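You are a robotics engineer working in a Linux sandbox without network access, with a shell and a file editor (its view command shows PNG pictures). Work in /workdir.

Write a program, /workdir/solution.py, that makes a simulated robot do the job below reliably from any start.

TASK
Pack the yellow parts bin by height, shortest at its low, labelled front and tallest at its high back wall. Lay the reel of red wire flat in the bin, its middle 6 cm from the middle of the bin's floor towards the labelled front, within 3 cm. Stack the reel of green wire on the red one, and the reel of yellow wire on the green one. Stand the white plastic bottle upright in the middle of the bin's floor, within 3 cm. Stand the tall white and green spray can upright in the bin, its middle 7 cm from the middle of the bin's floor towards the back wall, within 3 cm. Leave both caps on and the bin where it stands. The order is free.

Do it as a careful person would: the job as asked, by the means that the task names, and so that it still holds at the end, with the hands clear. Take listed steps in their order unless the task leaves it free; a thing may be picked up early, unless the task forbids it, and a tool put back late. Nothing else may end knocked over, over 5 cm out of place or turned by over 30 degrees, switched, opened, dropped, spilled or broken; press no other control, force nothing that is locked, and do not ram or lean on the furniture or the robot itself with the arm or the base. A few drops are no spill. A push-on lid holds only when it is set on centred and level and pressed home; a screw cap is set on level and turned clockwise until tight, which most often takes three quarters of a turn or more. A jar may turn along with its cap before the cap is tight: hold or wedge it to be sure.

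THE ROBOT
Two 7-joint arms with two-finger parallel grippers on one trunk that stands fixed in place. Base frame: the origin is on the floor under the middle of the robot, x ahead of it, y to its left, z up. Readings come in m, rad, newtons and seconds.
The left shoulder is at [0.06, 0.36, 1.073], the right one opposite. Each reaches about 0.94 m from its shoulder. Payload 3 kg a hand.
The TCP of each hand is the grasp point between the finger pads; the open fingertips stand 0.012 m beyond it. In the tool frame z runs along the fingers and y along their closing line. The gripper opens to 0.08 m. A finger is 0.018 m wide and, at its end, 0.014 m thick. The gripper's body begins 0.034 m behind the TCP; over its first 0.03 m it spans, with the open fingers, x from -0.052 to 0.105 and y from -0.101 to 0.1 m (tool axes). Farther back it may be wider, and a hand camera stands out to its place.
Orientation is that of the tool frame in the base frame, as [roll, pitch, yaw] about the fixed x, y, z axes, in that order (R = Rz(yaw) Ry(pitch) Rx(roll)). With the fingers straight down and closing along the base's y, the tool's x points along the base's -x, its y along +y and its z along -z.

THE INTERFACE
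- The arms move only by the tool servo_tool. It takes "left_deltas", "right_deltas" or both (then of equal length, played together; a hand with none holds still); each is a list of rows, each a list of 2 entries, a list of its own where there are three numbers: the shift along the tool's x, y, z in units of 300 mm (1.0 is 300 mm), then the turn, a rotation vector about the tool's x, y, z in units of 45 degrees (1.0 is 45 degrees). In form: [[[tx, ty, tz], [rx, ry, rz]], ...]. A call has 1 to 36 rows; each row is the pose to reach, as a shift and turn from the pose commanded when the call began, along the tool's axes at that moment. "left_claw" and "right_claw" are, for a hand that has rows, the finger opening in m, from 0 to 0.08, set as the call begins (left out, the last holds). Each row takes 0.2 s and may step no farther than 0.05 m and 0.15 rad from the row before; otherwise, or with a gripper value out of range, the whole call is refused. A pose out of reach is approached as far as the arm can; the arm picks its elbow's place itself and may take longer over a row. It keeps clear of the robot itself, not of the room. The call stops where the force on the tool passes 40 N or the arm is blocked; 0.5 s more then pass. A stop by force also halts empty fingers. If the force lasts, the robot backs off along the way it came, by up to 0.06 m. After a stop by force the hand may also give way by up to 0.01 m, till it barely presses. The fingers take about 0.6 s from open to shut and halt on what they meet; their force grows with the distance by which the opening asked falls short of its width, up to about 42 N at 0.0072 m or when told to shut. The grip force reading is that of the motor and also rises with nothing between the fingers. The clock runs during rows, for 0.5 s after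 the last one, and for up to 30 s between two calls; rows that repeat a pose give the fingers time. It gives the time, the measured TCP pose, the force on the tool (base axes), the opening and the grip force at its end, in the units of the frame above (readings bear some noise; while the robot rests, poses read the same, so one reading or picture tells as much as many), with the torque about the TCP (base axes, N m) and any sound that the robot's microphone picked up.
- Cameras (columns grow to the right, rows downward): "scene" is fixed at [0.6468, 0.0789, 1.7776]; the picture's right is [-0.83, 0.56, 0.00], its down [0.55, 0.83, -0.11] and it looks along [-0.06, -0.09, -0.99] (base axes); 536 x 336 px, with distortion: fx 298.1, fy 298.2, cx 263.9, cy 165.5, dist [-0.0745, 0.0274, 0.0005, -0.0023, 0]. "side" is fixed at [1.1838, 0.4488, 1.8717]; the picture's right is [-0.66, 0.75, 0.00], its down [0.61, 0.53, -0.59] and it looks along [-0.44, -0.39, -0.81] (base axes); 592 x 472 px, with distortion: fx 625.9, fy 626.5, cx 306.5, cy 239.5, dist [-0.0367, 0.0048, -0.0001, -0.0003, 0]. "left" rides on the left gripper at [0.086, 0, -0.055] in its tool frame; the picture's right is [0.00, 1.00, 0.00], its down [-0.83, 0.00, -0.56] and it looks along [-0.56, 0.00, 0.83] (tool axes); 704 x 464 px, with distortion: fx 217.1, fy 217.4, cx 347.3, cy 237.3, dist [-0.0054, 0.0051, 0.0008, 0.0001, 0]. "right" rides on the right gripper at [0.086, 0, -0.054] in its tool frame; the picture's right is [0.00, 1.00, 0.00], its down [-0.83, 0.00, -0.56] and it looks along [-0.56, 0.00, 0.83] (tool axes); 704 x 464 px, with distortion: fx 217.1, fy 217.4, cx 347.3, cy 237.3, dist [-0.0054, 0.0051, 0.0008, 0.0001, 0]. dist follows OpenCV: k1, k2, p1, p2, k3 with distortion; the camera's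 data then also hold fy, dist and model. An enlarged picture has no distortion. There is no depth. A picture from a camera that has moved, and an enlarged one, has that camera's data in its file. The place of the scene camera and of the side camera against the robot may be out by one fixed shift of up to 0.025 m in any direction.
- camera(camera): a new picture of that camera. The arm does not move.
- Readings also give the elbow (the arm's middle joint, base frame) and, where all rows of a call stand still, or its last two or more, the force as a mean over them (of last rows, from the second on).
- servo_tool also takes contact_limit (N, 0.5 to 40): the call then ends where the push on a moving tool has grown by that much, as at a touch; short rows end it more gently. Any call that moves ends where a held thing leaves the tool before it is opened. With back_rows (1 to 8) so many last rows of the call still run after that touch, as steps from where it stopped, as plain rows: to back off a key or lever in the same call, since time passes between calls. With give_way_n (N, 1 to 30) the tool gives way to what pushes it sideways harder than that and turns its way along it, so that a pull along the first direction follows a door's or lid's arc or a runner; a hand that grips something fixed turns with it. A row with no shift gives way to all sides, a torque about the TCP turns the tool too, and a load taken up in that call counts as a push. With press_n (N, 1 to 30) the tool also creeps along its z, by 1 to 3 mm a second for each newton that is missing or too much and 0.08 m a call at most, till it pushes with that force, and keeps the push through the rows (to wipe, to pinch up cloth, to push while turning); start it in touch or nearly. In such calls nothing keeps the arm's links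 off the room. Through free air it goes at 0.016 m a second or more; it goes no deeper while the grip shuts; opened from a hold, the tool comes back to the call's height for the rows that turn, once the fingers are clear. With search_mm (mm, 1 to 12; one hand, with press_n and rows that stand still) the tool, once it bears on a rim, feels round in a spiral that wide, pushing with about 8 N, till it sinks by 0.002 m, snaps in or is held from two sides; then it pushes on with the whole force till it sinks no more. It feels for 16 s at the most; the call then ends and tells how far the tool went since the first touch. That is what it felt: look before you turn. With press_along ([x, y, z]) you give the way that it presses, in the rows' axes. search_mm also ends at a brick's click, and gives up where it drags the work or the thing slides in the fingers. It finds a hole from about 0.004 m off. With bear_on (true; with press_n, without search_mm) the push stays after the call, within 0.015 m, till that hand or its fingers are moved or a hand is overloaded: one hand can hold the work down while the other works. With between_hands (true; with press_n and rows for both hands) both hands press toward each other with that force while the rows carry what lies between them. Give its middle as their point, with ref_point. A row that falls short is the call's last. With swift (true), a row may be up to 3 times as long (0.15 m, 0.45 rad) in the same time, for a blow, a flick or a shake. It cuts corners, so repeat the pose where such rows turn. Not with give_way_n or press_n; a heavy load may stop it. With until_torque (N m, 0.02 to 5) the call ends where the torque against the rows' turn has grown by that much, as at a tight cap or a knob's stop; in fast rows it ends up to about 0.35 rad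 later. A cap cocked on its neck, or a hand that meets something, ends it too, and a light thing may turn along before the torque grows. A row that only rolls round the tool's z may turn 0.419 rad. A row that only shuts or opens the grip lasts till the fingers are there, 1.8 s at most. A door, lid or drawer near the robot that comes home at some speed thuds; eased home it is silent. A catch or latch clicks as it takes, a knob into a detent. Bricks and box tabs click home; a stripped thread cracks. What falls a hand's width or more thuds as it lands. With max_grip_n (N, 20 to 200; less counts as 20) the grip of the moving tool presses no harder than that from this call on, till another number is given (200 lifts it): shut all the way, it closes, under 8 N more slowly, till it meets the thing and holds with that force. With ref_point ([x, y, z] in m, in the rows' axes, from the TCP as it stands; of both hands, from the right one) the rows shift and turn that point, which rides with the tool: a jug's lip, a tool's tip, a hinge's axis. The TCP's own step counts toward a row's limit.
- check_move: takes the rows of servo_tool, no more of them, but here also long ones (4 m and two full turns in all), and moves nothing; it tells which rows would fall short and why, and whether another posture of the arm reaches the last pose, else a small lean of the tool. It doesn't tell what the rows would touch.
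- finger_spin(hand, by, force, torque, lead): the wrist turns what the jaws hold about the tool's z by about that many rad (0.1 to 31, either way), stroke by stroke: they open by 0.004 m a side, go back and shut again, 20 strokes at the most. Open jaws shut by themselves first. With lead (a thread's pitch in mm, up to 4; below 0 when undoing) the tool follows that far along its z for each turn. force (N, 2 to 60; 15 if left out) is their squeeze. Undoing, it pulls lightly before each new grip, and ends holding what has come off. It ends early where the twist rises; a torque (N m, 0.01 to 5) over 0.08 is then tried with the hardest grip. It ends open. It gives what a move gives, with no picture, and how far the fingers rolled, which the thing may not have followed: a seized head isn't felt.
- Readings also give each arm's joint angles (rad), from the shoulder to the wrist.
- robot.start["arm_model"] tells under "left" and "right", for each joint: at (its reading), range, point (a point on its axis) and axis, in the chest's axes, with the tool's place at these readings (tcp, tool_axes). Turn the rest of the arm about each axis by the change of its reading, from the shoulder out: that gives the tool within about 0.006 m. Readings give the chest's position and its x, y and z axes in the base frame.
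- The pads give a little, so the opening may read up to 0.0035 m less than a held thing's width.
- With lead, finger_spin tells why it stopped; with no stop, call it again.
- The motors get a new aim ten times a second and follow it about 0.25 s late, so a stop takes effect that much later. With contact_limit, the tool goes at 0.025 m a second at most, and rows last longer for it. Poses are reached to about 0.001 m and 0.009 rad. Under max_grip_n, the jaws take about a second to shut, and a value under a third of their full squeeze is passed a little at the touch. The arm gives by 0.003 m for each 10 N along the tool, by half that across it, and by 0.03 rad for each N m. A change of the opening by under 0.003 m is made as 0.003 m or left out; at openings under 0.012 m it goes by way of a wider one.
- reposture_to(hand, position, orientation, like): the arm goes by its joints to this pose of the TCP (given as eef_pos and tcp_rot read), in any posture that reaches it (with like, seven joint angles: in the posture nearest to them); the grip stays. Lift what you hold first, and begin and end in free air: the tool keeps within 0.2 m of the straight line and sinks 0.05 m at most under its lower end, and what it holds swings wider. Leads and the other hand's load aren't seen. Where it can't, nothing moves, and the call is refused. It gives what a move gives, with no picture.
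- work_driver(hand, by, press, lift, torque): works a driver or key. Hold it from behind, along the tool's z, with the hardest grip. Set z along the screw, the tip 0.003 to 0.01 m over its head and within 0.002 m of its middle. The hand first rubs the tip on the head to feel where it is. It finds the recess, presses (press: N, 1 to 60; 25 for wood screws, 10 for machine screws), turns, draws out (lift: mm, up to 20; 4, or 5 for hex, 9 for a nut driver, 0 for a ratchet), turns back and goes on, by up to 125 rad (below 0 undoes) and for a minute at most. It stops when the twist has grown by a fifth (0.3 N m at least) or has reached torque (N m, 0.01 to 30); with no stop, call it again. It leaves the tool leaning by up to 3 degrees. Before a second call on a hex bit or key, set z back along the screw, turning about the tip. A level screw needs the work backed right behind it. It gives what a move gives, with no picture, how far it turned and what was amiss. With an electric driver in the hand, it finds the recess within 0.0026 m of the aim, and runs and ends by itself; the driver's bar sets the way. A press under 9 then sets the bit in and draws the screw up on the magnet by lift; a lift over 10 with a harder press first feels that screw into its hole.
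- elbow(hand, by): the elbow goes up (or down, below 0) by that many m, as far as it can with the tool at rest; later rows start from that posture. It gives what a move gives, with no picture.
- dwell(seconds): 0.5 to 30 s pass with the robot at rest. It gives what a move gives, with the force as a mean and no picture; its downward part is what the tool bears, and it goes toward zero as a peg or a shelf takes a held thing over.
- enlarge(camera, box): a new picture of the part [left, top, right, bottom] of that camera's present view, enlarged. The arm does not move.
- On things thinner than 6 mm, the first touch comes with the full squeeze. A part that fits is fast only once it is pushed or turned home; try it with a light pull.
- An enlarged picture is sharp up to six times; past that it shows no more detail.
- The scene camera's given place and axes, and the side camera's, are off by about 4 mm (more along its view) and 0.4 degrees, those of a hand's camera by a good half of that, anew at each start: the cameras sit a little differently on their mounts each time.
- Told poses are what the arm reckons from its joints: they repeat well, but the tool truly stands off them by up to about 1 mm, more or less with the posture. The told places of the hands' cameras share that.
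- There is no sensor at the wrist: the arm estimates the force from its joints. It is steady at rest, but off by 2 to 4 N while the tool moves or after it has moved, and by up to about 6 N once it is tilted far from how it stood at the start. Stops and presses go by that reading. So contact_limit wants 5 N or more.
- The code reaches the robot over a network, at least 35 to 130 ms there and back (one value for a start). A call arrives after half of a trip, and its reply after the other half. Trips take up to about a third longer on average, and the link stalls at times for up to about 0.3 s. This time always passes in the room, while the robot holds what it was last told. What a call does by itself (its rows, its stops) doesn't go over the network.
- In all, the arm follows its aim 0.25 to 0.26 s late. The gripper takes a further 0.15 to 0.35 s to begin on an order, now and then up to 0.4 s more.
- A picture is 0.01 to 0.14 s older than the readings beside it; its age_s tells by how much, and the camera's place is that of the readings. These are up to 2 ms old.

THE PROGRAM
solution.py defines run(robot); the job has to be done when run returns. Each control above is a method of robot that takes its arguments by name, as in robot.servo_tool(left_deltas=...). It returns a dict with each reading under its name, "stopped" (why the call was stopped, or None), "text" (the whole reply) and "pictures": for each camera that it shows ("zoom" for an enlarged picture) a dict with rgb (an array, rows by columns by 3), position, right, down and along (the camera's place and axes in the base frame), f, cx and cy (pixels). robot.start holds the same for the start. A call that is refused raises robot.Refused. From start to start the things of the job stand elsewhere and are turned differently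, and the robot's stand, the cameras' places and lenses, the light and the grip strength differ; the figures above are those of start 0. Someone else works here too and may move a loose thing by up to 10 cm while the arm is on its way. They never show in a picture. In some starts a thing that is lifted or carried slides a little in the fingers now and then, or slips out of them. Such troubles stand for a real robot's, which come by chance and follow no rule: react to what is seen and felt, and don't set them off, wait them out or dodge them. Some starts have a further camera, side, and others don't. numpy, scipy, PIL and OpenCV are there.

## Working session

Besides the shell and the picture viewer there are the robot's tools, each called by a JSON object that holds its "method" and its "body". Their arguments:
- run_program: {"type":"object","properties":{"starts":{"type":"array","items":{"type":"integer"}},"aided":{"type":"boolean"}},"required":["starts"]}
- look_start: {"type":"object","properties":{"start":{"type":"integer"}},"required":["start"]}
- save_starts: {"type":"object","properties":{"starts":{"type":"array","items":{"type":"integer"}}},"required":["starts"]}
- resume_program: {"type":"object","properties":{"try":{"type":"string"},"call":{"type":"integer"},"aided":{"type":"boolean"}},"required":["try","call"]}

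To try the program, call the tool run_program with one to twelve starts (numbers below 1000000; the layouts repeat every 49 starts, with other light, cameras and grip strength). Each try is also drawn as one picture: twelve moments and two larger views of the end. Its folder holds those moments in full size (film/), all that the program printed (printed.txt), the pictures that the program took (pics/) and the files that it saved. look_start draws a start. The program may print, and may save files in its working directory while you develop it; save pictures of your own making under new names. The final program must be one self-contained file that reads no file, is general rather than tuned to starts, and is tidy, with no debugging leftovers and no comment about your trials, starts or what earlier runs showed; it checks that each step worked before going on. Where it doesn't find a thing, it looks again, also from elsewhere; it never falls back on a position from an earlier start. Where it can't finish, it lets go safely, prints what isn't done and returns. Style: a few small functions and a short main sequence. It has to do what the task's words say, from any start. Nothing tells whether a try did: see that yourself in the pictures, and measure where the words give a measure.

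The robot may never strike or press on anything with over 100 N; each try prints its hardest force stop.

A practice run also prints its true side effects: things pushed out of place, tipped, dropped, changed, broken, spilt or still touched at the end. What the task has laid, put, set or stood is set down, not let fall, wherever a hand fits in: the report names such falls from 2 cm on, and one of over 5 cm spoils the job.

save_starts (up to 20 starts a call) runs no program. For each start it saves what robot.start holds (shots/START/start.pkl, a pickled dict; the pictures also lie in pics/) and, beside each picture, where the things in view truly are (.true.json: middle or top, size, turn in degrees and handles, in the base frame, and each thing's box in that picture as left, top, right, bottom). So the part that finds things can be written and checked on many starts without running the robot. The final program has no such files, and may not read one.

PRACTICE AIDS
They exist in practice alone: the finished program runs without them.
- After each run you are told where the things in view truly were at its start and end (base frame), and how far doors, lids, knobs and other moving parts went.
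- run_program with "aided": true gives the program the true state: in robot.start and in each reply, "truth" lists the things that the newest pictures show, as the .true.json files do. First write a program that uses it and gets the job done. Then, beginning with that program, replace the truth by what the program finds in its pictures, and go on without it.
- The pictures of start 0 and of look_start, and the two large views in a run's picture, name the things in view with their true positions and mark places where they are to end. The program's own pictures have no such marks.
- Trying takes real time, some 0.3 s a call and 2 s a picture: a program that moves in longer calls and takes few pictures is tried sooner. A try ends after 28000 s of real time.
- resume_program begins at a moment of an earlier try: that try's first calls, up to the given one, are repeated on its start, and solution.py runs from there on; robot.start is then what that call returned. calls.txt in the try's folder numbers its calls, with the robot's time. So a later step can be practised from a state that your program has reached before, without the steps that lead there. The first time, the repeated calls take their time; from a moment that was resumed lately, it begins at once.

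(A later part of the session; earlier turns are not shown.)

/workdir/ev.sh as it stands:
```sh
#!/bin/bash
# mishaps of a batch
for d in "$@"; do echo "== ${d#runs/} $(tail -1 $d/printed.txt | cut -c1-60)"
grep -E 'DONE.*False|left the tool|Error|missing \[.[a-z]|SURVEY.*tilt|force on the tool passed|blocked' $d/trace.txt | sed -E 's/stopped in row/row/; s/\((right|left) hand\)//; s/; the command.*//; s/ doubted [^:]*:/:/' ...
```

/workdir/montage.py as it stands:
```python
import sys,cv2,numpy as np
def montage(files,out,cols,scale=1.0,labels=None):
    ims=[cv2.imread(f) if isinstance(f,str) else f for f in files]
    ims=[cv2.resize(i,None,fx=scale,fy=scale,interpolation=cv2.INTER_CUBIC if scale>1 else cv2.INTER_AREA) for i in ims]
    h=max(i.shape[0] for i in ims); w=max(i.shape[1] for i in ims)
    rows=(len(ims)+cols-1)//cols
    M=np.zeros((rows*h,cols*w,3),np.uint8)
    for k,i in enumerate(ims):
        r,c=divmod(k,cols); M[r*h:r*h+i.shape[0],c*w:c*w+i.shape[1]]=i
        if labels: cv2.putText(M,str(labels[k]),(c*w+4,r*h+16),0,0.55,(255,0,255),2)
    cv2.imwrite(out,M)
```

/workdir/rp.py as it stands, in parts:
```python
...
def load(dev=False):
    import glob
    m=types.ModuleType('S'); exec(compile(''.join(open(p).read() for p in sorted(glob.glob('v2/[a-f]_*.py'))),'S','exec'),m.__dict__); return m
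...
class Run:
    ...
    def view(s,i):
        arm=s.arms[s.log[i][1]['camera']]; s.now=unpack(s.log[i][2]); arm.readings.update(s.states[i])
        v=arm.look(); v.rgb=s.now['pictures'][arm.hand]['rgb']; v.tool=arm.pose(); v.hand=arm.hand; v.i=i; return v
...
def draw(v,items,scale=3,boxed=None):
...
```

{"method": "run_program", "body": {"starts": [66,70,76,77,78,79,80,81,82,83], "aided": true}}

```text
start 66: the program ran to its end; ended at 458 s after 167 calls; force stops 0; side effects: none; picture: runs/015_start66/film.png
truly, at the start (base frame, m): red wire reel middle [0.597, -0.327, 0.772], turned 116.0 degrees; parts bin top [0.643, 0.003, 0.764], turned -40.0 degrees; green wire reel middle [0.573, -0.205, 0.772], turned 137.0 degrees; yellow wire reel middle [0.603, 0.284, 0.772], turned 67.0 degrees; alcohol bottle middle [0.673, -0.235, 0.818], turned -59.0 degrees; activator can middle [0.668, -0.514, 0.837], turned 3.0 degrees; parts bin middle [0.643, 0.003, 0.822], turned -40.0 degrees; lid middle [0.673, -0.235, 0.87], turned -59.0 degrees; radio aerial middle [0.823, 0.123, 0.859], turned to 0.6 degrees (shut -45.0, open 3.0); can cap middle [0.668, -0.514, 0.92], turned 3.0 degrees; motor lead middle [0.847, 0.185, 0.863], turned to -0.0 degrees (shut 0.0, open 60.0); rear wheel middle [0.832, 0.168, 0.796], turned to 0.0 degrees (shut 0.0, open 360.0); cab door middle [0.841, 0.292, 0.862], turned to 0.0 degrees (shut 0.0, open 65.0); battery socket middle [0.871, 0.157, 0.869], turned to 0.0 degrees (shut -25.0, open 0.0); video loom middle [0.887, 0.199, 0.898], turned to -0.0 degrees (shut -25.0, open 25.0); video lead middle [0.899, 0.211, 0.935], turned to 0.0 degrees (shut -50.0, open 50.0)
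truly, at the end (base frame, m): red wire reel middle [0.622, -0.047, 0.776], turned -179.0 degrees; parts bin top [0.643, 0.003, 0.764], turned -40.0 degrees; green wire reel middle [0.626, -0.044, 0.8], turned 68.0 degrees; yellow wire reel middle [0.629, -0.046, 0.824], turned 37.0 degrees; alcohol bottle middle [0.651, 0.009, 0.822], turned -39.0 degrees; activator can middle [0.691, 0.068, 0.841], turned -83.0 degrees
truly, parts that move: radio aerial turns from -45 (shut) to 3 (open) degrees: 0.6 at the start, 0.6 to 0.6 on the way, 0.6 at the end; motor lead turns from 0 (shut) to 60 (open) degrees: -0 at the start, -0 to -0 on the way, -0 at the end; rear wheel turns from 0 (shut) to 360 (open) degrees: 0 at the start, 0 to 0 on the way, 0 at the end; cab door turns from 0 (shut) to 65 (open) degrees: 0 at the start, 0 to 0 on the way, 0 at the end; battery socket turns from -25 (shut) to 0 (open) degrees: 0 at the start, 0 to 0 on the way, 0 at the end; video loom turns from -25 (shut) to 25 (open) degrees: -0 at the start, -0 to -0 on the way, -0 at the end; video lead turns from -50 (shut) to 50 (open) degrees: 0 at the start, 0 to 0 on the way, 0 at the end; truck camera turns from 0 (shut) to 48 (open) degrees: -0 at the start, -0 to -0 on the way, -0 at the end
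The bin is packed.

start 70: the program ran to its end; ended at 313 s after 123 calls; force stops 0; side effects: none; picture: runs/015_start70/film.png
truly, at the start (base frame, m): red wire reel middle [0.645, -0.32, 0.772], turned -166.0 degrees; parts bin top [0.71, 0.05, 0.764], turned -90.0 degrees; green wire reel middle [0.651, -0.196, 0.772], turned -17.0 degrees; yellow wire reel middle [0.671, 0.221, 0.772], turned -138.0 degrees; alcohol bottle middle [0.761, -0.218, 0.818], turned 177.0 degrees; activator can middle [0.766, -0.334, 0.837], turned -108.0 degrees; can cap middle [0.766, -0.334, 0.92], turned -108.0 degrees; parts bin middle [0.71, 0.05, 0.822], turned -90.0 degrees; lid middle [0.761, -0.218, 0.87], turned 177.0 degrees; radio aerial middle [0.873, 0.173, 0.859], turned to 0.6 degrees (shut -45.0, open 3.0); motor lead middle [0.897, 0.236, 0.863], turned to -0.0 degrees (shut 0.0, open 60.0); battery socket middle [0.921, 0.207, 0.869], turned to 0.0 degrees (shut -25.0, open 0.0); video lead middle [0.949, 0.261, 0.935], turned to 0.0 degrees (shut -50.0, open 50.0); video loom middle [0.937, 0.249, 0.898], turned to -0.0 degrees (shut -25.0, open 25.0); cooling fan middle [0.95, 0.297, 0.946], turned to 0.0 degrees (shut 0.0, open 360.0); rear wheel middle [0.881, 0.218, 0.796], turned to 0.0 degrees (shut 0.0, open 360.0)
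truly, at the end (base frame, m): red wire reel middle [0.659, 0.036, 0.776], turned 154.0 degrees; parts bin top [0.71, 0.05, 0.764], turned -90.0 degrees; green wire reel middle [0.663, 0.035, 0.8], turned -55.0 degrees; yellow wire reel middle [0.662, 0.034, 0.824], turned -160.0 degrees; alcohol bottle middle [0.723, 0.048, 0.822], turned -84.0 degrees; activator can middle [0.78, 0.051, 0.841], turned -79.0 degrees
truly, parts that move: radio aerial turns from -45 (shut) to 3 (open) degrees: 0.6 at the start, 0.6 to 0.6 on the way, 0.6 at the end; motor lead turns from 0 (shut) to 60 (open) degrees: -0 at the start, -0 to -0 on the way, -0 at the end; battery socket turns from -25 (shut) to 0 (open) degrees: 0 at the start, 0 to 0 on the way, 0 at the end; video lead turns from -50 (shut) to 50 (open) degrees: 0 at the start, 0 to 0 on the way, 0 at the end; video loom turns from -25 (shut) to 25 (open) degrees: -0 at the start, -0 to -0 on the way, -0 at the end; cooling fan turns from 0 (shut) to 360 (open) degrees: 0 at the start, 0 to 0 on the way, 0 at the end; rear wheel turns from 0 (shut) to 360 (open) degrees: 0 at the start, 0 to 0 on the way, 0 at the end; truck camera turns from 0 (shut) to 48 (open) degrees: -0 at the start, -0 to -0 on the way, -0 at the end
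The bin is packed.

start 76: the program ran to its end; ended at 762 s after 289 calls; force stops 0; side effects: none; picture: runs/015_start76/film.png
truly, at the start (base frame, m): red wire reel middle [0.621, -0.258, 0.772], turned 30.0 degrees; parts bin top [0.71, 0.05, 0.764], turned -90.0 degrees; green wire reel middle [0.624, -0.149, 0.772], turned 177.0 degrees; yellow wire reel middle [0.659, 0.291, 0.772], turned 16.0 degrees; alcohol bottle middle [0.669, -0.351, 0.818], turned 32.0 degrees; activator can middle [0.78, -0.318, 0.837], turned -2.0 degrees; lid middle [0.669, -0.351, 0.87], turned 32.0 degrees; can cap middle [0.78, -0.318, 0.92], turned -2.0 degrees; parts bin middle [0.71, 0.05, 0.822], turned -90.0 degrees; radio aerial middle [0.873, 0.173, 0.859], turned to 0.6 degrees (shut -45.0, open 3.0); motor lead middle [0.897, 0.235, 0.863], turned to -0.0 degrees (shut 0.0, open 60.0); battery socket middle [0.921, 0.207, 0.869], turned to 0.0 degrees (shut -25.0, open 0.0); rear wheel middle [0.882, 0.218, 0.796], turned to 0.0 degrees (shut 0.0, open 360.0); cab door middle [0.891, 0.342, 0.862], turned to 0.0 degrees (shut 0.0, open 65.0); video loom middle [0.937, 0.249, 0.898], turned to -0.0 degrees (shut -25.0, open 25.0); video lead middle [0.949, 0.261, 0.935], turned to 0.0 degrees (shut -50.0, open 50.0)
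truly, at the end (base frame, m): red wire reel middle [0.662, 0.037, 0.776], turned 21.0 degrees; parts bin top [0.71, 0.05, 0.764], turned -90.0 degrees; green wire reel middle [0.667, 0.035, 0.8], turned 160.0 degrees; yellow wire reel middle [0.664, 0.034, 0.824], turned -69.0 degrees; alcohol bottle middle [0.721, 0.049, 0.822], turned 93.0 degrees; activator can middle [0.781, 0.049, 0.841], turned 19.0 degrees
truly, parts that move: radio aerial turns from -45 (shut) to 3 (open) degrees: 0.6 at the start, 0.6 to 0.6 on the way, 0.6 at the end; motor lead turns from 0 (shut) to 60 (open) degrees: -0 at the start, -0 to -0 on the way, -0 at the end; battery socket turns from -25 (shut) to 0 (open) degrees: 0 at the start, 0 to 0 on the way, 0 at the end; rear wheel turns from 0 (shut) to 360 (open) degrees: 0 at the start, 0 to 0 on the way, 0 at the end; cab door turns from 0 (shut) to 65 (open) degrees: 0 at the start, 0 to 0 on the way, 0 at the end; video loom turns from -25 (shut) to 25 (open) degrees: -0 at the start, -0 to -0 on the way, -0 at the end; video lead turns from -50 (shut) to 50 (open) degrees: 0 at the start, 0 to 0 on the way, 0 at the end; truck camera turns from 0 (shut) to 48 (open) degrees: -0 at the start, -0 to -0 on the way, -0 at the end
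The bin is packed.

start 77: the program ran to its end; ended at 235 s after 89 calls; force stops 0; side effects: none; picture: runs/015_start77/film.png
truly, at the start (base frame, m): red wire reel middle [0.643, -0.232, 0.772], turned 101.0 degrees; parts bin top [0.698, 0.068, 0.764], turned -113.0 degrees; green wire reel middle [0.636, -0.149, 0.772], turned 41.0 degrees; yellow wire reel middle [0.68, 0.265, 0.772], turned -163.0 degrees; alcohol bottle middle [0.72, -0.126, 0.818], turned 94.0 degrees; activator can middle [0.77, -0.359, 0.837], turned 107.0 degrees; parts bin middle [0.698, 0.068, 0.822], turned -113.0 degrees; can cap middle [0.77, -0.359, 0.92], turned 107.0 degrees; radio aerial middle [0.873, 0.173, 0.859], turned to 0.6 degrees (shut -45.0, open 3.0); lid middle [0.72, -0.126, 0.87], turned 94.0 degrees; motor lead middle [0.897, 0.235, 0.863], turned to -0.0 degrees (shut 0.0, open 60.0); battery socket middle [0.921, 0.207, 0.869], turned to 0.0 degrees (shut -25.0, open 0.0); video loom middle [0.937, 0.249, 0.898], turned to -0.0 degrees (shut -25.0, open 25.0); video lead middle [0.949, 0.261, 0.935], turned to 0.0 degrees (shut -50.0, open 50.0); rear wheel middle [0.882, 0.218, 0.796], turned to 0.0 degrees (shut 0.0, open 360.0); cooling fan middle [0.95, 0.297, 0.946], turned to 0.0 degrees (shut 0.0, open 360.0)
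truly, at the end (base frame, m): red wire reel middle [0.648, 0.072, 0.776], turned 118.0 degrees; parts bin top [0.698, 0.068, 0.764], turned -113.0 degrees; green wire reel middle [0.651, 0.07, 0.8], turned 69.0 degrees; yellow wire reel middle [0.649, 0.071, 0.824], turned -135.0 degrees; alcohol bottle middle [0.711, 0.064, 0.822], turned 71.0 degrees; activator can middle [0.763, 0.036, 0.841], turned 134.0 degrees
truly, parts that move: radio aerial turns from -45 (shut) to 3 (open) degrees: 0.6 at the start, 0.6 to 0.6 on the way, 0.6 at the end; motor lead turns from 0 (shut) to 60 (open) degrees: -0 at the start, -0 to -0 on the way, -0 at the end; battery socket turns from -25 (shut) to 0 (open) degrees: 0 at the start, 0 to 0 on the way, 0 at the end; video loom turns from -25 (shut) to 25 (open) degrees: -0 at the start, -0 to -0 on the way, -0 at the end; video lead turns from -50 (shut) to 50 (open) degrees: 0 at the start, 0 to 0 on the way, 0 at the end; rear wheel turns from 0 (shut) to 360 (open) degrees: 0 at the start, 0 to 0 on the way, 0 at the end; cooling fan turns from 0 (shut) to 360 (open) degrees: 0 at the start, 0 to 0 on the way, 0 at the end; cab door turns from 0 (shut) to 65 (open) degrees: 0 at the start, 0 to 0 on the way, 0 at the end
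The bin is packed.

start 78: the program ran to its end; ended at 310 s after 121 calls; force stops 0; side effects: none; picture: runs/015_start78/film.png
truly, at the start (base frame, m): red wire reel middle [0.614, -0.185, 0.772], turned -93.0 degrees; parts bin top [0.66, 0.1, 0.764], turned -90.0 degrees; green wire reel middle [0.608, -0.071, 0.772], turned 111.0 degrees; yellow wire reel middle [0.632, 0.402, 0.772], turned 135.0 degrees; alcohol bottle middle [0.73, -0.1, 0.818], turned -90.0 degrees; activator can middle [0.729, -0.267, 0.837], turned -121.0 degrees; radio aerial middle [0.823, 0.223, 0.859], turned to 0.6 degrees (shut -45.0, open 3.0); parts bin middle [0.66, 0.1, 0.822], turned -90.0 degrees; can cap middle [0.729, -0.267, 0.92], turned -121.0 degrees; motor lead middle [0.847, 0.285, 0.863], turned to -0.0 degrees (shut 0.0, open 60.0); battery socket middle [0.871, 0.257, 0.869], turned to 0.0 degrees (shut -25.0, open 0.0); video loom middle [0.887, 0.299, 0.898], turned to -0.0 degrees (shut -25.0, open 25.0); rear wheel middle [0.832, 0.268, 0.796], turned to 0.0 degrees (shut 0.0, open 360.0); video lead middle [0.899, 0.311, 0.935], turned to 0.0 degrees (shut -50.0, open 50.0); cab door middle [0.841, 0.392, 0.862], turned to 0.0 degrees (shut 0.0, open 65.0); cooling fan middle [0.9, 0.347, 0.946], turned to 0.0 degrees (shut 0.0, open 360.0)
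truly, at the end (base frame, m): red wire reel middle [0.609, 0.086, 0.776], turned -96.0 degrees; green wire reel middle [0.613, 0.085, 0.8], turned 90.0 degrees; yellow wire reel middle [0.611, 0.081, 0.824], turned 105.0 degrees; alcohol bottle middle [0.667, 0.101, 0.822], turned -91.0 degrees; activator can middle [0.733, 0.1, 0.841], turned -101.0 degrees
truly, parts that move: radio aerial turns from -45 (shut) to 3 (open) degrees: 0.6 at the start, 0.6 to 0.6 on the way, 0.6 at the end; motor lead turns from 0 (shut) to 60 (open) degrees: -0 at the start, -0 to -0 on the way, -0 at the end; battery socket turns from -25 (shut) to 0 (open) degrees: 0 at the start, 0 to 0 on the way, 0 at the end; video loom turns from -25 (shut) to 25 (open) degrees: -0 at the start, -0 to -0 on the way, -0 at the end; rear wheel turns from 0 (shut) to 360 (open) degrees: 0 at the start, 0 to 0 on the way, 0 at the end; video lead turns from -50 (shut) to 50 (open) degrees: 0 at the start, 0 to 0 on the way, 0 at the end; cab door turns from 0 (shut) to 65 (open) degrees: 0 at the start, 0 to 0 on the way, 0 at the end; cooling fan turns from 0 (shut) to 360 (open) degrees: 0 at the start, 0 to 0 on the way, 0 at the end
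The bin is packed.

start 79: the program ran to its end; ended at 264 s after 103 calls; force stops 0; side effects: none; picture: runs/015_start79/film.png
truly, at the start (base frame, m): red wire reel middle [0.588, -0.277, 0.772], turned 5.0 degrees; parts bin top [0.66, 0.05, 0.764], turned -90.0 degrees; green wire reel middle [0.609, -0.173, 0.772], turned 166.0 degrees; yellow wire reel middle [0.635, 0.301, 0.772], turned 121.0 degrees; alcohol bottle middle [0.729, -0.093, 0.818], turned -131.0 degrees; activator can middle [0.745, -0.234, 0.837], turned -90.0 degrees; can cap middle [0.745, -0.234, 0.92], turned -90.0 degrees; radio aerial middle [0.823, 0.173, 0.859], turned to 0.6 degrees (shut -45.0, open 3.0); motor lead middle [0.847, 0.235, 0.863], turned to -0.0 degrees (shut 0.0, open 60.0); parts bin middle [0.66, 0.05, 0.822], turned -90.0 degrees; battery socket middle [0.871, 0.207, 0.869], turned to 0.0 degrees (shut -25.0, open 0.0); video lead middle [0.899, 0.261, 0.935], turned to 0.0 degrees (shut -50.0, open 50.0); video loom middle [0.887, 0.249, 0.898], turned to -0.0 degrees (shut -25.0, open 25.0); cooling fan middle [0.9, 0.297, 0.946], turned to 0.0 degrees (shut 0.0, open 360.0); cab door middle [0.841, 0.342, 0.862], turned to 0.0 degrees (shut 0.0, open 65.0); rear wheel middle [0.832, 0.218, 0.796], turned to 0.0 degrees (shut 0.0, open 360.0)
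truly, at the end (base frame, m): red wire reel middle [0.61, 0.035, 0.776], turned -18.0 degrees; parts bin top [0.66, 0.05, 0.764], turned -90.0 degrees; green wire reel middle [0.614, 0.033, 0.8], turned -154.0 degrees; yellow wire reel middle [0.612, 0.033, 0.824], turned -178.0 degrees; alcohol bottle middle [0.672, 0.049, 0.822], turned -81.0 degrees; activator can middle [0.733, 0.048, 0.841], turned -60.0 degrees
truly, parts that move: radio aerial turns from -45 (shut) to 3 (open) degrees: 0.6 at the start, 0.6 to 0.6 on the way, 0.6 at the end; motor lead turns from 0 (shut) to 60 (open) degrees: -0 at the start, -0 to -0 on the way, -0 at the end; battery socket turns from -25 (shut) to 0 (open) degrees: 0 at the start, 0 to 0 on the way, 0 at the end; video lead turns from -50 (shut) to 50 (open) degrees: 0 at the start, 0 to 0 on the way, 0 at the end; video loom turns from -25 (shut) to 25 (open) degrees: -0 at the start, -0 to -0 on the way, -0 at the end; cooling fan turns from 0 (shut) to 360 (open) degrees: 0 at the start, 0 to 0 on the way, 0 at the end; cab door turns from 0 (shut) to 65 (open) degrees: 0 at the start, 0 to 0 on the way, 0 at the end; rear wheel turns from 0 (shut) to 360 (open) degrees: 0 at the start, 0 to 0 on the way, 0 at the end
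The bin is packed.

start 80: the program ran to its end; ended at 228 s after 85 calls; force stops 0; side effects: none; picture: runs/015_start80/film.png
truly, at the start (base frame, m): red wire reel middle [0.664, -0.295, 0.772], turned -145.0 degrees; parts bin top [0.71, 0.05, 0.764], turned -90.0 degrees; green wire reel middle [0.659, -0.155, 0.772], turned -8.0 degrees; yellow wire reel middle [0.675, 0.205, 0.772], turned -69.0 degrees; alcohol bottle middle [0.791, -0.336, 0.818], turned 90.0 degrees; activator can middle [0.782, -0.438, 0.837], turned 163.0 degrees; parts bin middle [0.71, 0.05, 0.822], turned -90.0 degrees; lid middle [0.791, -0.336, 0.87], turned 90.0 degrees; can cap middle [0.782, -0.438, 0.92], turned 163.0 degrees; radio aerial middle [0.873, 0.173, 0.859], turned to 0.6 degrees (shut -45.0, open 3.0); motor lead middle [0.897, 0.235, 0.863], turned to -0.0 degrees (shut 0.0, open 60.0); battery socket middle [0.921, 0.207, 0.869], turned to 0.0 degrees (shut -25.0, open 0.0); rear wheel middle [0.882, 0.218, 0.796], turned to 0.0 degrees (shut 0.0, open 360.0); video loom middle [0.937, 0.249, 0.898], turned to -0.0 degrees (shut -25.0, open 25.0); video lead middle [0.949, 0.261, 0.935], turned to 0.0 degrees (shut -50.0, open 50.0); cab door middle [0.891, 0.342, 0.862], turned to 0.0 degrees (shut 0.0, open 65.0)
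truly, at the end (base frame, m): red wire reel middle [0.661, 0.064, 0.776], turned -175.0 degrees; parts bin top [0.71, 0.05, 0.764], turned -90.0 degrees; green wire reel middle [0.665, 0.064, 0.8], turned -67.0 degrees; yellow wire reel middle [0.663, 0.065, 0.824], turned -79.0 degrees; alcohol bottle middle [0.721, 0.05, 0.822], turned 90.0 degrees; activator can middle [0.782, 0.049, 0.841], turned -166.0 degrees
truly, parts that move: radio aerial turns from -45 (shut) to 3 (open) degrees: 0.6 at the start, 0.6 to 0.6 on the way, 0.6 at the end; motor lead turns from 0 (shut) to 60 (open) degrees: -0 at the start, -0 to -0 on the way, -0 at the end; battery socket turns from -25 (shut) to 0 (open) degrees: 0 at the start, 0 to 0 on the way, 0 at the end; rear wheel turns from 0 (shut) to 360 (open) degrees: 0 at the start, 0 to 0 on the way, 0 at the end; video loom turns from -25 (shut) to 25 (open) degrees: -0 at the start, -0 to -0 on the way, -0 at the end; video lead turns from -50 (shut) to 50 (open) degrees: 0 at the start, 0 to 0 on the way, 0 at the end; cab door turns from 0 (shut) to 65 (open) degrees: 0 at the start, 0 to 0 on the way, 0 at the end; truck camera turns from 0 (shut) to 48 (open) degrees: -0 at the start, -0 to -0 on the way, -0 at the end
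The bin is packed.

start 81: the program ran to its end; ended at 478 s after 184 calls; force stops 0; side effects: wire reel red tipped; picture: runs/015_start81/film.png
truly, at the start (base frame, m): red wire reel middle [0.64, -0.3, 0.772], turned -90.0 degrees; parts bin top [0.71, 0.0, 0.764], turned -90.0 degrees; green wire reel middle [0.628, -0.168, 0.772], turned 43.0 degrees; yellow wire reel middle [0.659, 0.145, 0.772], turned 41.0 degrees; alcohol bottle middle [0.78, -0.2, 0.818], turned -90.0 degrees; activator can middle [0.823, -0.563, 0.837], turned -28.0 degrees; radio aerial middle [0.873, 0.123, 0.859], turned to 0.6 degrees (shut -45.0, open 3.0); parts bin middle [0.71, 0.0, 0.822], turned -90.0 degrees; motor lead middle [0.897, 0.186, 0.863], turned to -0.0 degrees (shut 0.0, open 60.0); video lead middle [0.949, 0.211, 0.935], turned to 0.0 degrees (shut -50.0, open 50.0); cooling fan middle [0.95, 0.247, 0.946], turned to 0.0 degrees (shut 0.0, open 360.0); video loom middle [0.937, 0.199, 0.898], turned to -0.0 degrees (shut -25.0, open 25.0); battery socket middle [0.921, 0.157, 0.869], turned to 0.0 degrees (shut -25.0, open 0.0); cab door middle [0.891, 0.292, 0.862], turned to 0.0 degrees (shut 0.0, open 65.0); video aerial middle [0.967, 0.248, 0.961], turned to 0.0 degrees (shut -50.0, open 50.0); truck camera middle [0.951, 0.294, 0.936], turned to -0.0 degrees (shut 0.0, open 48.0)
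truly, at the end (base frame, m): red wire reel middle [0.656, 0.01, 0.776], turned 83.0 degrees; parts bin top [0.71, 0.0, 0.764], turned -90.0 degrees; green wire reel middle [0.66, 0.01, 0.8], turned 91.0 degrees; yellow wire reel middle [0.659, 0.013, 0.824], turned 49.0 degrees; alcohol bottle middle [0.719, 0.0, 0.822], turned -91.0 degrees; activator can middle [0.782, -0.002, 0.841], turned 12.0 degrees
truly, parts that move: radio aerial turns from -45 (shut) to 3 (open) degrees: 0.6 at the start, 0.6 to 0.6 on the way, 0.6 at the end; motor lead turns from 0 (shut) to 60 (open) degrees: -0 at the start, -0 to -0 on the way, -0 at the end; video lead turns from -50 (shut) to 50 (open) degrees: 0 at the start, 0 to 0 on the way, 0 at the end; cooling fan turns from 0 (shut) to 360 (open) degrees: 0 at the start, 0 to 0 on the way, 0 at the end; video loom turns from -25 (shut) to 25 (open) degrees: -0 at the start, -0 to -0 on the way, -0 at the end; battery socket turns from -25 (shut) to 0 (open) degrees: 0 at the start, 0 to 0 on the way, 0 at the end; cab door turns from 0 (shut) to 65 (open) degrees: 0 at the start, 0 to 0 on the way, 0 at the end; video aerial turns from -50 (shut) to 50 (open) degrees: 0 at the start, 0 to 0 on the way, 0 at the end
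The bin is packed.

start 82: the program ran to its end; ended at 282 s after 102 calls; force stops 0; side effects: none; picture: runs/015_start82/film.png
truly, at the start (base frame, m): red wire reel middle [0.658, -0.191, 0.772], turned 66.0 degrees; parts bin top [0.697, 0.11, 0.764], turned -124.0 degrees; green wire reel middle [0.655, -0.078, 0.772], turned 172.0 degrees; yellow wire reel middle [0.686, 0.41, 0.772], turned 153.0 degrees; alcohol bottle middle [0.778, -0.192, 0.818], turned -2.0 degrees; activator can middle [0.665, -0.376, 0.837], turned -70.0 degrees; can cap middle [0.665, -0.376, 0.92], turned -70.0 degrees; lid middle [0.778, -0.192, 0.87], turned -2.0 degrees; parts bin middle [0.697, 0.11, 0.822], turned -124.0 degrees; radio aerial middle [0.873, 0.223, 0.859], turned to 0.6 degrees (shut -45.0, open 3.0); motor lead middle [0.897, 0.285, 0.863], turned to -0.0 degrees (shut 0.0, open 60.0); cab door middle [0.891, 0.392, 0.862], turned to 0.0 degrees (shut 0.0, open 65.0); video lead middle [0.949, 0.311, 0.935], turned to 0.0 degrees (shut -50.0, open 50.0); cooling fan middle [0.95, 0.347, 0.946], turned to 0.0 degrees (shut 0.0, open 360.0); video loom middle [0.937, 0.299, 0.898], turned to -0.0 degrees (shut -25.0, open 25.0); battery socket middle [0.921, 0.257, 0.869], turned to 0.0 degrees (shut -25.0, open 0.0)
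truly, at the end (base frame, m): red wire reel middle [0.664, 0.148, 0.776], turned 129.0 degrees; green wire reel middle [0.667, 0.145, 0.8], turned -172.0 degrees; yellow wire reel middle [0.665, 0.147, 0.824], turned 139.0 degrees; alcohol bottle middle [0.704, 0.104, 0.822], turned 54.0 degrees; activator can middle [0.755, 0.068, 0.841], turned -44.0 degrees
truly, parts that move: radio aerial turns from -45 (shut) to 3 (open) degrees: 0.6 at the start, 0.6 to 0.6 on the way, 0.6 at the end; motor lead turns from 0 (shut) to 60 (open) degrees: -0 at the start, -0 to -0 on the way, -0 at the end; cab door turns from 0 (shut) to 65 (open) degrees: 0 at the start, 0 to 0 on the way, 0 at the end; video lead turns from -50 (shut) to 50 (open) degrees: 0 at the start, 0 to 0 on the way, 0 at the end; cooling fan turns from 0 (shut) to 360 (open) degrees: 0 at the start, 0 to 0 on the way, 0 at the end; video loom turns from -25 (shut) to 25 (open) degrees: -0 at the start, -0 to -0 on the way, -0 at the end; battery socket turns from -25 (shut) to 0 (open) degrees: 0 at the start, 0 to 0 on the way, 0 at the end; truck camera turns from 0 (shut) to 48 (open) degrees: -0 at the start, -0 to -0 on the way, -0 at the end
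The bin is packed.

start 83: the program ran to its end; ended at 289 s after 112 calls; force stops 0; side effects: none; picture: runs/015_start83/film.png
truly, at the start (base frame, m): red wire reel middle [0.665, -0.305, 0.772], turned -126.0 degrees; parts bin top [0.71, 0.05, 0.764], turned -90.0 degrees; green wire reel middle [0.646, -0.205, 0.772], turned -13.0 degrees; yellow wire reel middle [0.653, 0.216, 0.772], turned -27.0 degrees; alcohol bottle middle [0.722, -0.188, 0.818], turned -81.0 degrees; activator can middle [0.789, -0.364, 0.837], turned 103.0 degrees; can cap middle [0.789, -0.364, 0.92], turned 103.0 degrees; lid middle [0.722, -0.188, 0.87], turned -81.0 degrees; parts bin middle [0.71, 0.05, 0.822], turned -90.0 degrees; radio aerial middle [0.873, 0.173, 0.859], turned to 0.6 degrees (shut -45.0, open 3.0); fresh paper towel middle [0.9, -0.32, 0.76], its own corners [[0.852, -0.255, 0.76], [0.839, -0.374, 0.76], [0.948, -0.386, 0.76], [0.961, -0.266, 0.76]], 100% lying open; motor lead middle [0.897, 0.235, 0.863], turned to -0.0 degrees (shut 0.0, open 60.0); printed bumper middle [0.911, -0.166, 0.778], turned -10.0 degrees; rear wheel middle [0.882, 0.218, 0.796], turned to 0.0 degrees (shut 0.0, open 360.0); battery socket middle [0.921, 0.207, 0.869], turned to 0.0 degrees (shut -25.0, open 0.0); video loom middle [0.937, 0.249, 0.898], turned to -0.0 degrees (shut -25.0, open 25.0)
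truly, at the end (base frame, m): red wire reel middle [0.661, 0.035, 0.776], turned -116.0 degrees; parts bin top [0.71, 0.05, 0.764], turned -90.0 degrees; green wire reel middle [0.666, 0.035, 0.8], turned -72.0 degrees; yellow wire reel middle [0.664, 0.036, 0.824], turned 146.0 degrees; alcohol bottle middle [0.723, 0.049, 0.822], turned -91.0 degrees; activator can middle [0.781, 0.049, 0.841], turned 133.0 degrees
truly, parts that move: radio aerial turns from -45 (shut) to 3 (open) degrees: 0.6 at the start, 0.6 to 0.6 on the way, 0.6 at the end; motor lead turns from 0 (shut) to 60 (open) degrees: -0 at the start, -0 to -0 on the way, -0 at the end; rear wheel turns from 0 (shut) to 360 (open) degrees: 0 at the start, 0 to 0 on the way, 0 at the end; battery socket turns from -25 (shut) to 0 (open) degrees: 0 at the start, 0 to 0 on the way, 0 at the end; video loom turns from -25 (shut) to 25 (open) degrees: -0 at the start, -0 to -0 on the way, -0 at the end; video lead turns from -50 (shut) to 50 (open) degrees: 0 at the start, 0 to 0 on the way, 0 at the end; cab door turns from 0 (shut) to 65 (open) degrees: 0 at the start, 0 to 0 on the way, 0 at the end; truck camera turns from 0 (shut) to 48 (open) degrees: -0 at the start, -0 to -0 on the way, -0 at the end
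The bin is packed.
```

```bash
cd /workdir && ./ev.sh runs/015_*; python - <<'E'
import pickle,glob,numpy as np
for d in sorted(glob.glob('runs/015*')):
    log=pickle.load(open(d+'/log.pkl','rb')); o=''
    for h in('right','left'):
        q=np.array([r[h+'_joint angles'] for n,k,r in log if n!='camera'])
        o+=f' {h[0]} q3 {q[:,2].min():.1f}..{q[:,2].max():.1f}'
    print(d[5:],o,sum(n=='reposture_to' for n,k,r in log))
E
```

```text
== 015_start66 The bin is packed.
    70 t202 r rows22 [0.674, -0.4, 0.963] gap 0.0000 row 8 : the held thing left the tool
DONE can False can -27,-81 true [0.696, -0.435, 0.852, 0.0, -24.0]
DONE can False can 3,4 true [0.695, -0.435, 0.852, 0.0, -24.0]
DONE can False can 1,4 true [0.694, -0.437, 0.852, 0.0, -23.0]
== 015_start70 The bin is packed.
DONE green reel False gre 47,-67 true [0.602, -0.13, 0.772, 0.0, 66.0]
    60 t174 l rows17 [0.672, 0.204, 0.854] gap 0.0000 row 5 : the held thing left the tool
DONE yellow reel False yel -1,3 true [0.675, 0.22, 0.772, 0.0, -49.0]
== 015_start76 The bin is packed.
    28 t91 r rows16 [0.631, -0.123, 0.859] gap 0.0155 row 5 : the held thing left the tool
DONE green reel False gre 6,-17 true [0.618, -0.133, 0.772, 0.0, 260.0]
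DONE yellow reel False yel -28,42 true [0.685, 0.246, 0.772, 0.0, 108.0]
    78 t222 l rows18 [0.669, 0.084, 0.928] gap 0.0000 row 14 : the held thing left the tool
DONE yellow reel False yel 10,107,-15 tilt 0/90.0 true [0.674, 0.138, 0.787, 90.0, 89.0]
SURVEY 12s missing []: red -1,-3 | yel -0,-1 tilt 90/90.0 
DONE yellow reel False yel 1,-2 tilt 90/90.0 true [0.674, 0.138, 0.787, 90.0, 89.0]
SURVEY 12s missing []: red -1,-3 | yel -2,-1 tilt 90/90.0 
DONE yellow reel False yel 1,-2 tilt 90/90.0 true [0.674, 0.138, 0.787, 90.0, 89.0]
SURVEY 12s missing []: red -1,-3 | yel -2,-1 tilt 90/90.0 
DONE yellow reel False yel 0,-3 tilt 90/90.0 true [0.674, 0.138, 0.787, 90.0, 89.0]
SURVEY 12s missing []: red -1,-3 | yel -2,-1 tilt 90/90.0 
== 015_start77 The bin is packed.
== 015_start78 The bin is packed.
DONE red reel False red 43,53 true [0.572, -0.239, 0.772, 0.0, -5.0]
SURVEY 13s missing []: red -0,-1,-6 tilt 21/0.0 
DONE red reel False red 3,4 true [0.572, -0.239, 0.772, 0.0, -5.0]
== 015_start79 The bin is packed.
DONE red reel False red -21,56 true [0.607, -0.334, 0.772, 0.0, 93.0]
== 015_start80 The bin is packed.
== 015_start81 The bin is packed.
    16 t59 r rows22 [0.648, -0.164, 0.855] gap 0.0000 row 10 : the held thing left the tool
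DONE red reel False red -43,-55 tilt 0/180.0 true [0.683, -0.244, 0.772, 180.0, 177.0]
SURVEY 13s missing []: red -2,2 tilt 0/180.0 
    37 t111 r rows20 [0.68, -0.211, 0.855] gap 0.0000 row 5 : the held thing left the tool
DONE red reel False red -3,-1 tilt 0/180.0 true [0.686, -0.241, 0.772, 180.0, 167.0]
SURVEY 13s missing []: red -4,2 tilt 0/180.0 
DONE red reel False red 51,6 tilt 0/180.0 true [0.633, -0.244, 0.772, 180.0, 166.0]
SURVEY 12s missing []: red -3,2 tilt 0/180.0 
    76 t213 r rows18 [0.623, -0.212, 0.83] gap 0.0178 row 4 : the held thing left the tool
DONE red reel False red -8,-6 tilt 0/180.0 true [0.626, -0.238, 0.772, 180.0, 153.0]
SURVEY 13s missing []: red -3,1 tilt 0/180.0 
    120 t335 l rows14 [0.661, 0.146, 0.85] gap 0.0266 row 4 : the held thing left the tool
== 015_start82 The bin is packed.
    17 t64 l rows22 [0.663, 0.074, 0.932] gap 0.0003 row 19 : the held thing left the tool
DONE red reel False red 74,-112 true [0.585, -0.077, 0.772, 0.0, 172.0]
== 015_start83 The bin is packed.
    17 t59 r rows22 [0.665, -0.272, 0.835] gap 0.0215 row 4 : the held thing left the tool
DONE red reel False red 2,-7 true [0.663, -0.296, 0.772, 0.0, -37.0]
015_start66  r q3 -0.6..0.3 l q3 -0.6..0.5 3
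015_start70  r q3 -0.4..0.4 l q3 -0.3..0.2 1
015_start76  r q3 -0.4..0.4 l q3 -0.4..1.1 4
015_start77  r q3 -0.7..0.5 l q3 -0.4..0.4 2
015_start78  r q3 -0.3..0.3 l q3 -0.4..0.2 1
015_start79  r q3 -0.4..0.2 l q3 -0.5..0.4 2
015_start80  r q3 -0.4..0.3 l q3 -0.3..0.1 1
015_start81  r q3 -0.3..0.4 l q3 -0.4..0.7 1
015_start82  r q3 -0.2..0.2 l q3 -0.1..0.5 0
015_start83  r q3 -1.0..0.4 l q3 -0.7..0.4 2
```

```bash
cd /workdir && python - <<'E'
from rp import *
R=Run('015_start81'); ims=[]; labs=[]
for i in R.looks:
    v=R.view(i); p=R.worlds[i]['red reel'].copy(); t=p[3]; p[3]=0
    if np.linalg.norm(p[:3]-v.place)<.2 and i<110: ims.append(draw(v,[('red reel',p,None)],4,220)); labs.append(f'{i} tilt {np.degrees(t):.0f}')
montage(ims[:10],'pics/m.png',5,1,labs)
E
for s in 76 66; do grep -vE 'LOOK True' runs/015_start$s/trace.txt | awk '/^PLAN/{p=1} /^DONE/{print;p=0} p' | sed -E 's/; the command.*//; s/stopped in row//; s/the force on the tool changed by as much as was asked/TOUCH/' | cut -c1-130 > /tmp/$s.txt; done; awk '/PLAN.*yellow/{n++} n>=3 && n<=5' /tmp/76.txt | head -30;  grep -E 'PLAN|DONE' /tmp/76.txt | tail -n +13 | head -14; awk '/PLAN.*can/{n++} n>=2 && n<=3' /tmp/66.txt
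```

```text
PLAN 6s -> ('yellow reel', 'left', 0.013, [0.673, 0.15, 0.787, 4.805, -0.576], [0.66, 0.41, 0.785, 2.275, 0.99])
    92 t259 l rows12 [0.674, 0.15, 1.02] gap 0.0691  
    94 t267 l rows19 [0.674, 0.149, 0.836] gap 0.0691  
DONE yellow reel False yel 1,-2 tilt 90/90.0 true [0.674, 0.138, 0.787, 90.0, 89.0]
PLAN 8s -> ('yellow reel', 'left', 0.013, [0.671, 0.15, 0.787, 4.77, -0.576], [0.72, -0.15, 0.785, 3.322, 0.99])
    108 t306 l rows13 [0.671, 0.148, 1.019] gap 0.0691  
    110 t314 l rows19 [0.675, 0.149, 0.837] gap 0.0691  
DONE yellow reel False yel 1,-2 tilt 90/90.0 true [0.674, 0.138, 0.787, 90.0, 89.0]
PLAN 7s -> ('yellow reel', 'left', 0.013, [0.673, 0.15, 0.787, 4.699, -0.576], [0.66, -0.13, 0.785, 3.672, 0.99])
    125 t357 l rows13 [0.674, 0.15, 1.019] gap 0.0691  
    127 t365 l rows19 [0.674, 0.149, 0.837] gap 0.0691  
DONE yellow reel False yel 0,-3 tilt 90/90.0 true [0.674, 0.138, 0.787, 90.0, 89.0]
PLAN 8s -> ('yellow reel', 'left', 0.013, [0.671, 0.15, 0.787, 4.77, -0.576], [0.72, -0.15, 0.785, 3.322, 0.99])
DONE yellow reel False yel 1,-2 tilt 90/90.0 true [0.674, 0.138, 0.787, 90.0, 89.0]
PLAN 7s -> ('yellow reel', 'left', 0.013, [0.673, 0.15, 0.787, 4.699, -0.576], [0.66, -0.13, 0.785, 3.672, 0.99])
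DONE yellow reel False yel 0,-3 tilt 90/90.0 true [0.674, 0.138, 0.787, 90.0, 89.0]
PLAN 7s -> ('yellow reel', 'left', 0.013, [0.671, 0.15, 0.787, 4.785, -0.576], [0.66, 0.31, 0.785, 2.275, 0.99])
DONE yellow reel False yel 1,-3 tilt 90/90.0 true [0.674, 0.138, 0.787, 90.0, 89.0]
PLAN 6s -> ('yellow reel', 'left', 0.013, [0.672, 0.149, 0.787, 4.82, -0.576], [0.74, -0.19, 0.785, 3.148, 0.99])
DONE yellow reel True yel -0,-3 true [0.742, -0.193, 0.772, 0.0, 11.0]
PLAN 1s -> ('yellow reel', 'right', 0.007, [0.742, -0.196, 0.779, 1.396, 0.175], [0.664, 0.033, 0.831, 1.752, 0.17])
DONE yellow reel False yel -0,0 true [0.741, -0.193, 0.772, 0.0, 15.0]
PLAN 2s -> ('yellow reel', 'right', 0.007, [0.739, -0.194, 0.779, 1.047, 0.0], [0.664, 0.033, 0.831, 1.403, 0.0])
DONE yellow reel False yel 13,-94 true [0.727, -0.099, 0.772, 0.0, 31.0]
PLAN 1s -> ('yellow reel', 'right', 0.007, [0.724, -0.1, 0.779, 1.92, 0.0], [0.664, 0.033, 0.831, 1.752, 0.0])
DONE yellow reel True yel -0,-0 true [0.664, 0.034, 0.824, 0.0, 21.0]
PLAN 1s -> ('can', 'right', 0.0755, [0.699, -0.438, 0.927, 0.873, 0.0], [0.69, 0.058, 0.931, 1.572, 0.0])
    84 t248 l rows11 [0.421, 0.45, 1.117] gap 0.0800  
    85 t250 r rows7 [0.7, -0.44, 1.02] gap 0.0679  
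    87 t252 r rows5 [0.698, -0.433, 0.977] gap 0.0679  
    89 t255 r rows5 [0.698, -0.432, 0.927] gap 0.0679  
    90 t257 r rows4 [0.698, -0.432, 0.927] gap 0.0500  
    91 t259 r rows8 [0.699, -0.432, 0.925] gap 0.0500  
    92 t264 r rows22 [0.692, -0.11, 1.076] gap 0.0499  
    93 t265 r rows1 [0.692, -0.11, 1.09] gap 0.0499  
    94 t267 r rows8 [0.698, -0.431, 1.092] gap 0.0499  
    95 t272 r rows20 [0.699, -0.431, 1.012] gap 0.0499  
    96 t276 r rows20 [0.698, -0.431, 0.932] gap 0.0499  
    97 t278 r rows3 [0.698, -0.432, 0.926] gap 0.0499  3 (right hand): TOUCH
    98 t279 r rows4 [0.698, -0.432, 0.926] gap 0.0610  
DONE can False can 3,4 true [0.695, -0.435, 0.852, 0.0, -24.0]
PLAN 1s -> ('can', 'right', 0.0755, [0.697, -0.438, 0.927, 1.571, 0.175], [0.69, 0.058, 0.931, 2.27, 0.17])
    112 t327 l rows11 [0.421, 0.45, 1.117] gap 0.0800  
    113 t330 r rows12 [0.696, -0.438, 1.021] gap 0.0679  
    115 t333 r rows5 [0.695, -0.434, 0.975] gap 0.0679  
    117 t335 r rows5 [0.696, -0.433, 0.927] gap 0.0679  
    118 t337 r rows4 [0.696, -0.432, 0.927] gap 0.0503  
    119 t340 r rows8 [0.697, -0.432, 0.926] gap 0.0499  
    120 t344 r rows22 [0.689, -0.11, 1.079] gap 0.0499  
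    121 t345 r rows1 [0.689, -0.11, 1.09] gap 0.0499  
    122 t348 r rows8 [0.696, -0.433, 1.092] gap 0.0498  
    123 t352 r rows20 [0.696, -0.432, 1.012] gap 0.0498  
    124 t357 r rows20 [0.696, -0.433, 0.934] gap 0.0498  
    125 t358 r rows3 [0.695, -0.433, 0.926] gap 0.0498  
    126 t360 r rows4 [0.695, -0.433, 0.926] gap 0.0608  
DONE can False can 1,4 true [0.694, -0.437, 0.852, 0.0, -23.0]
```

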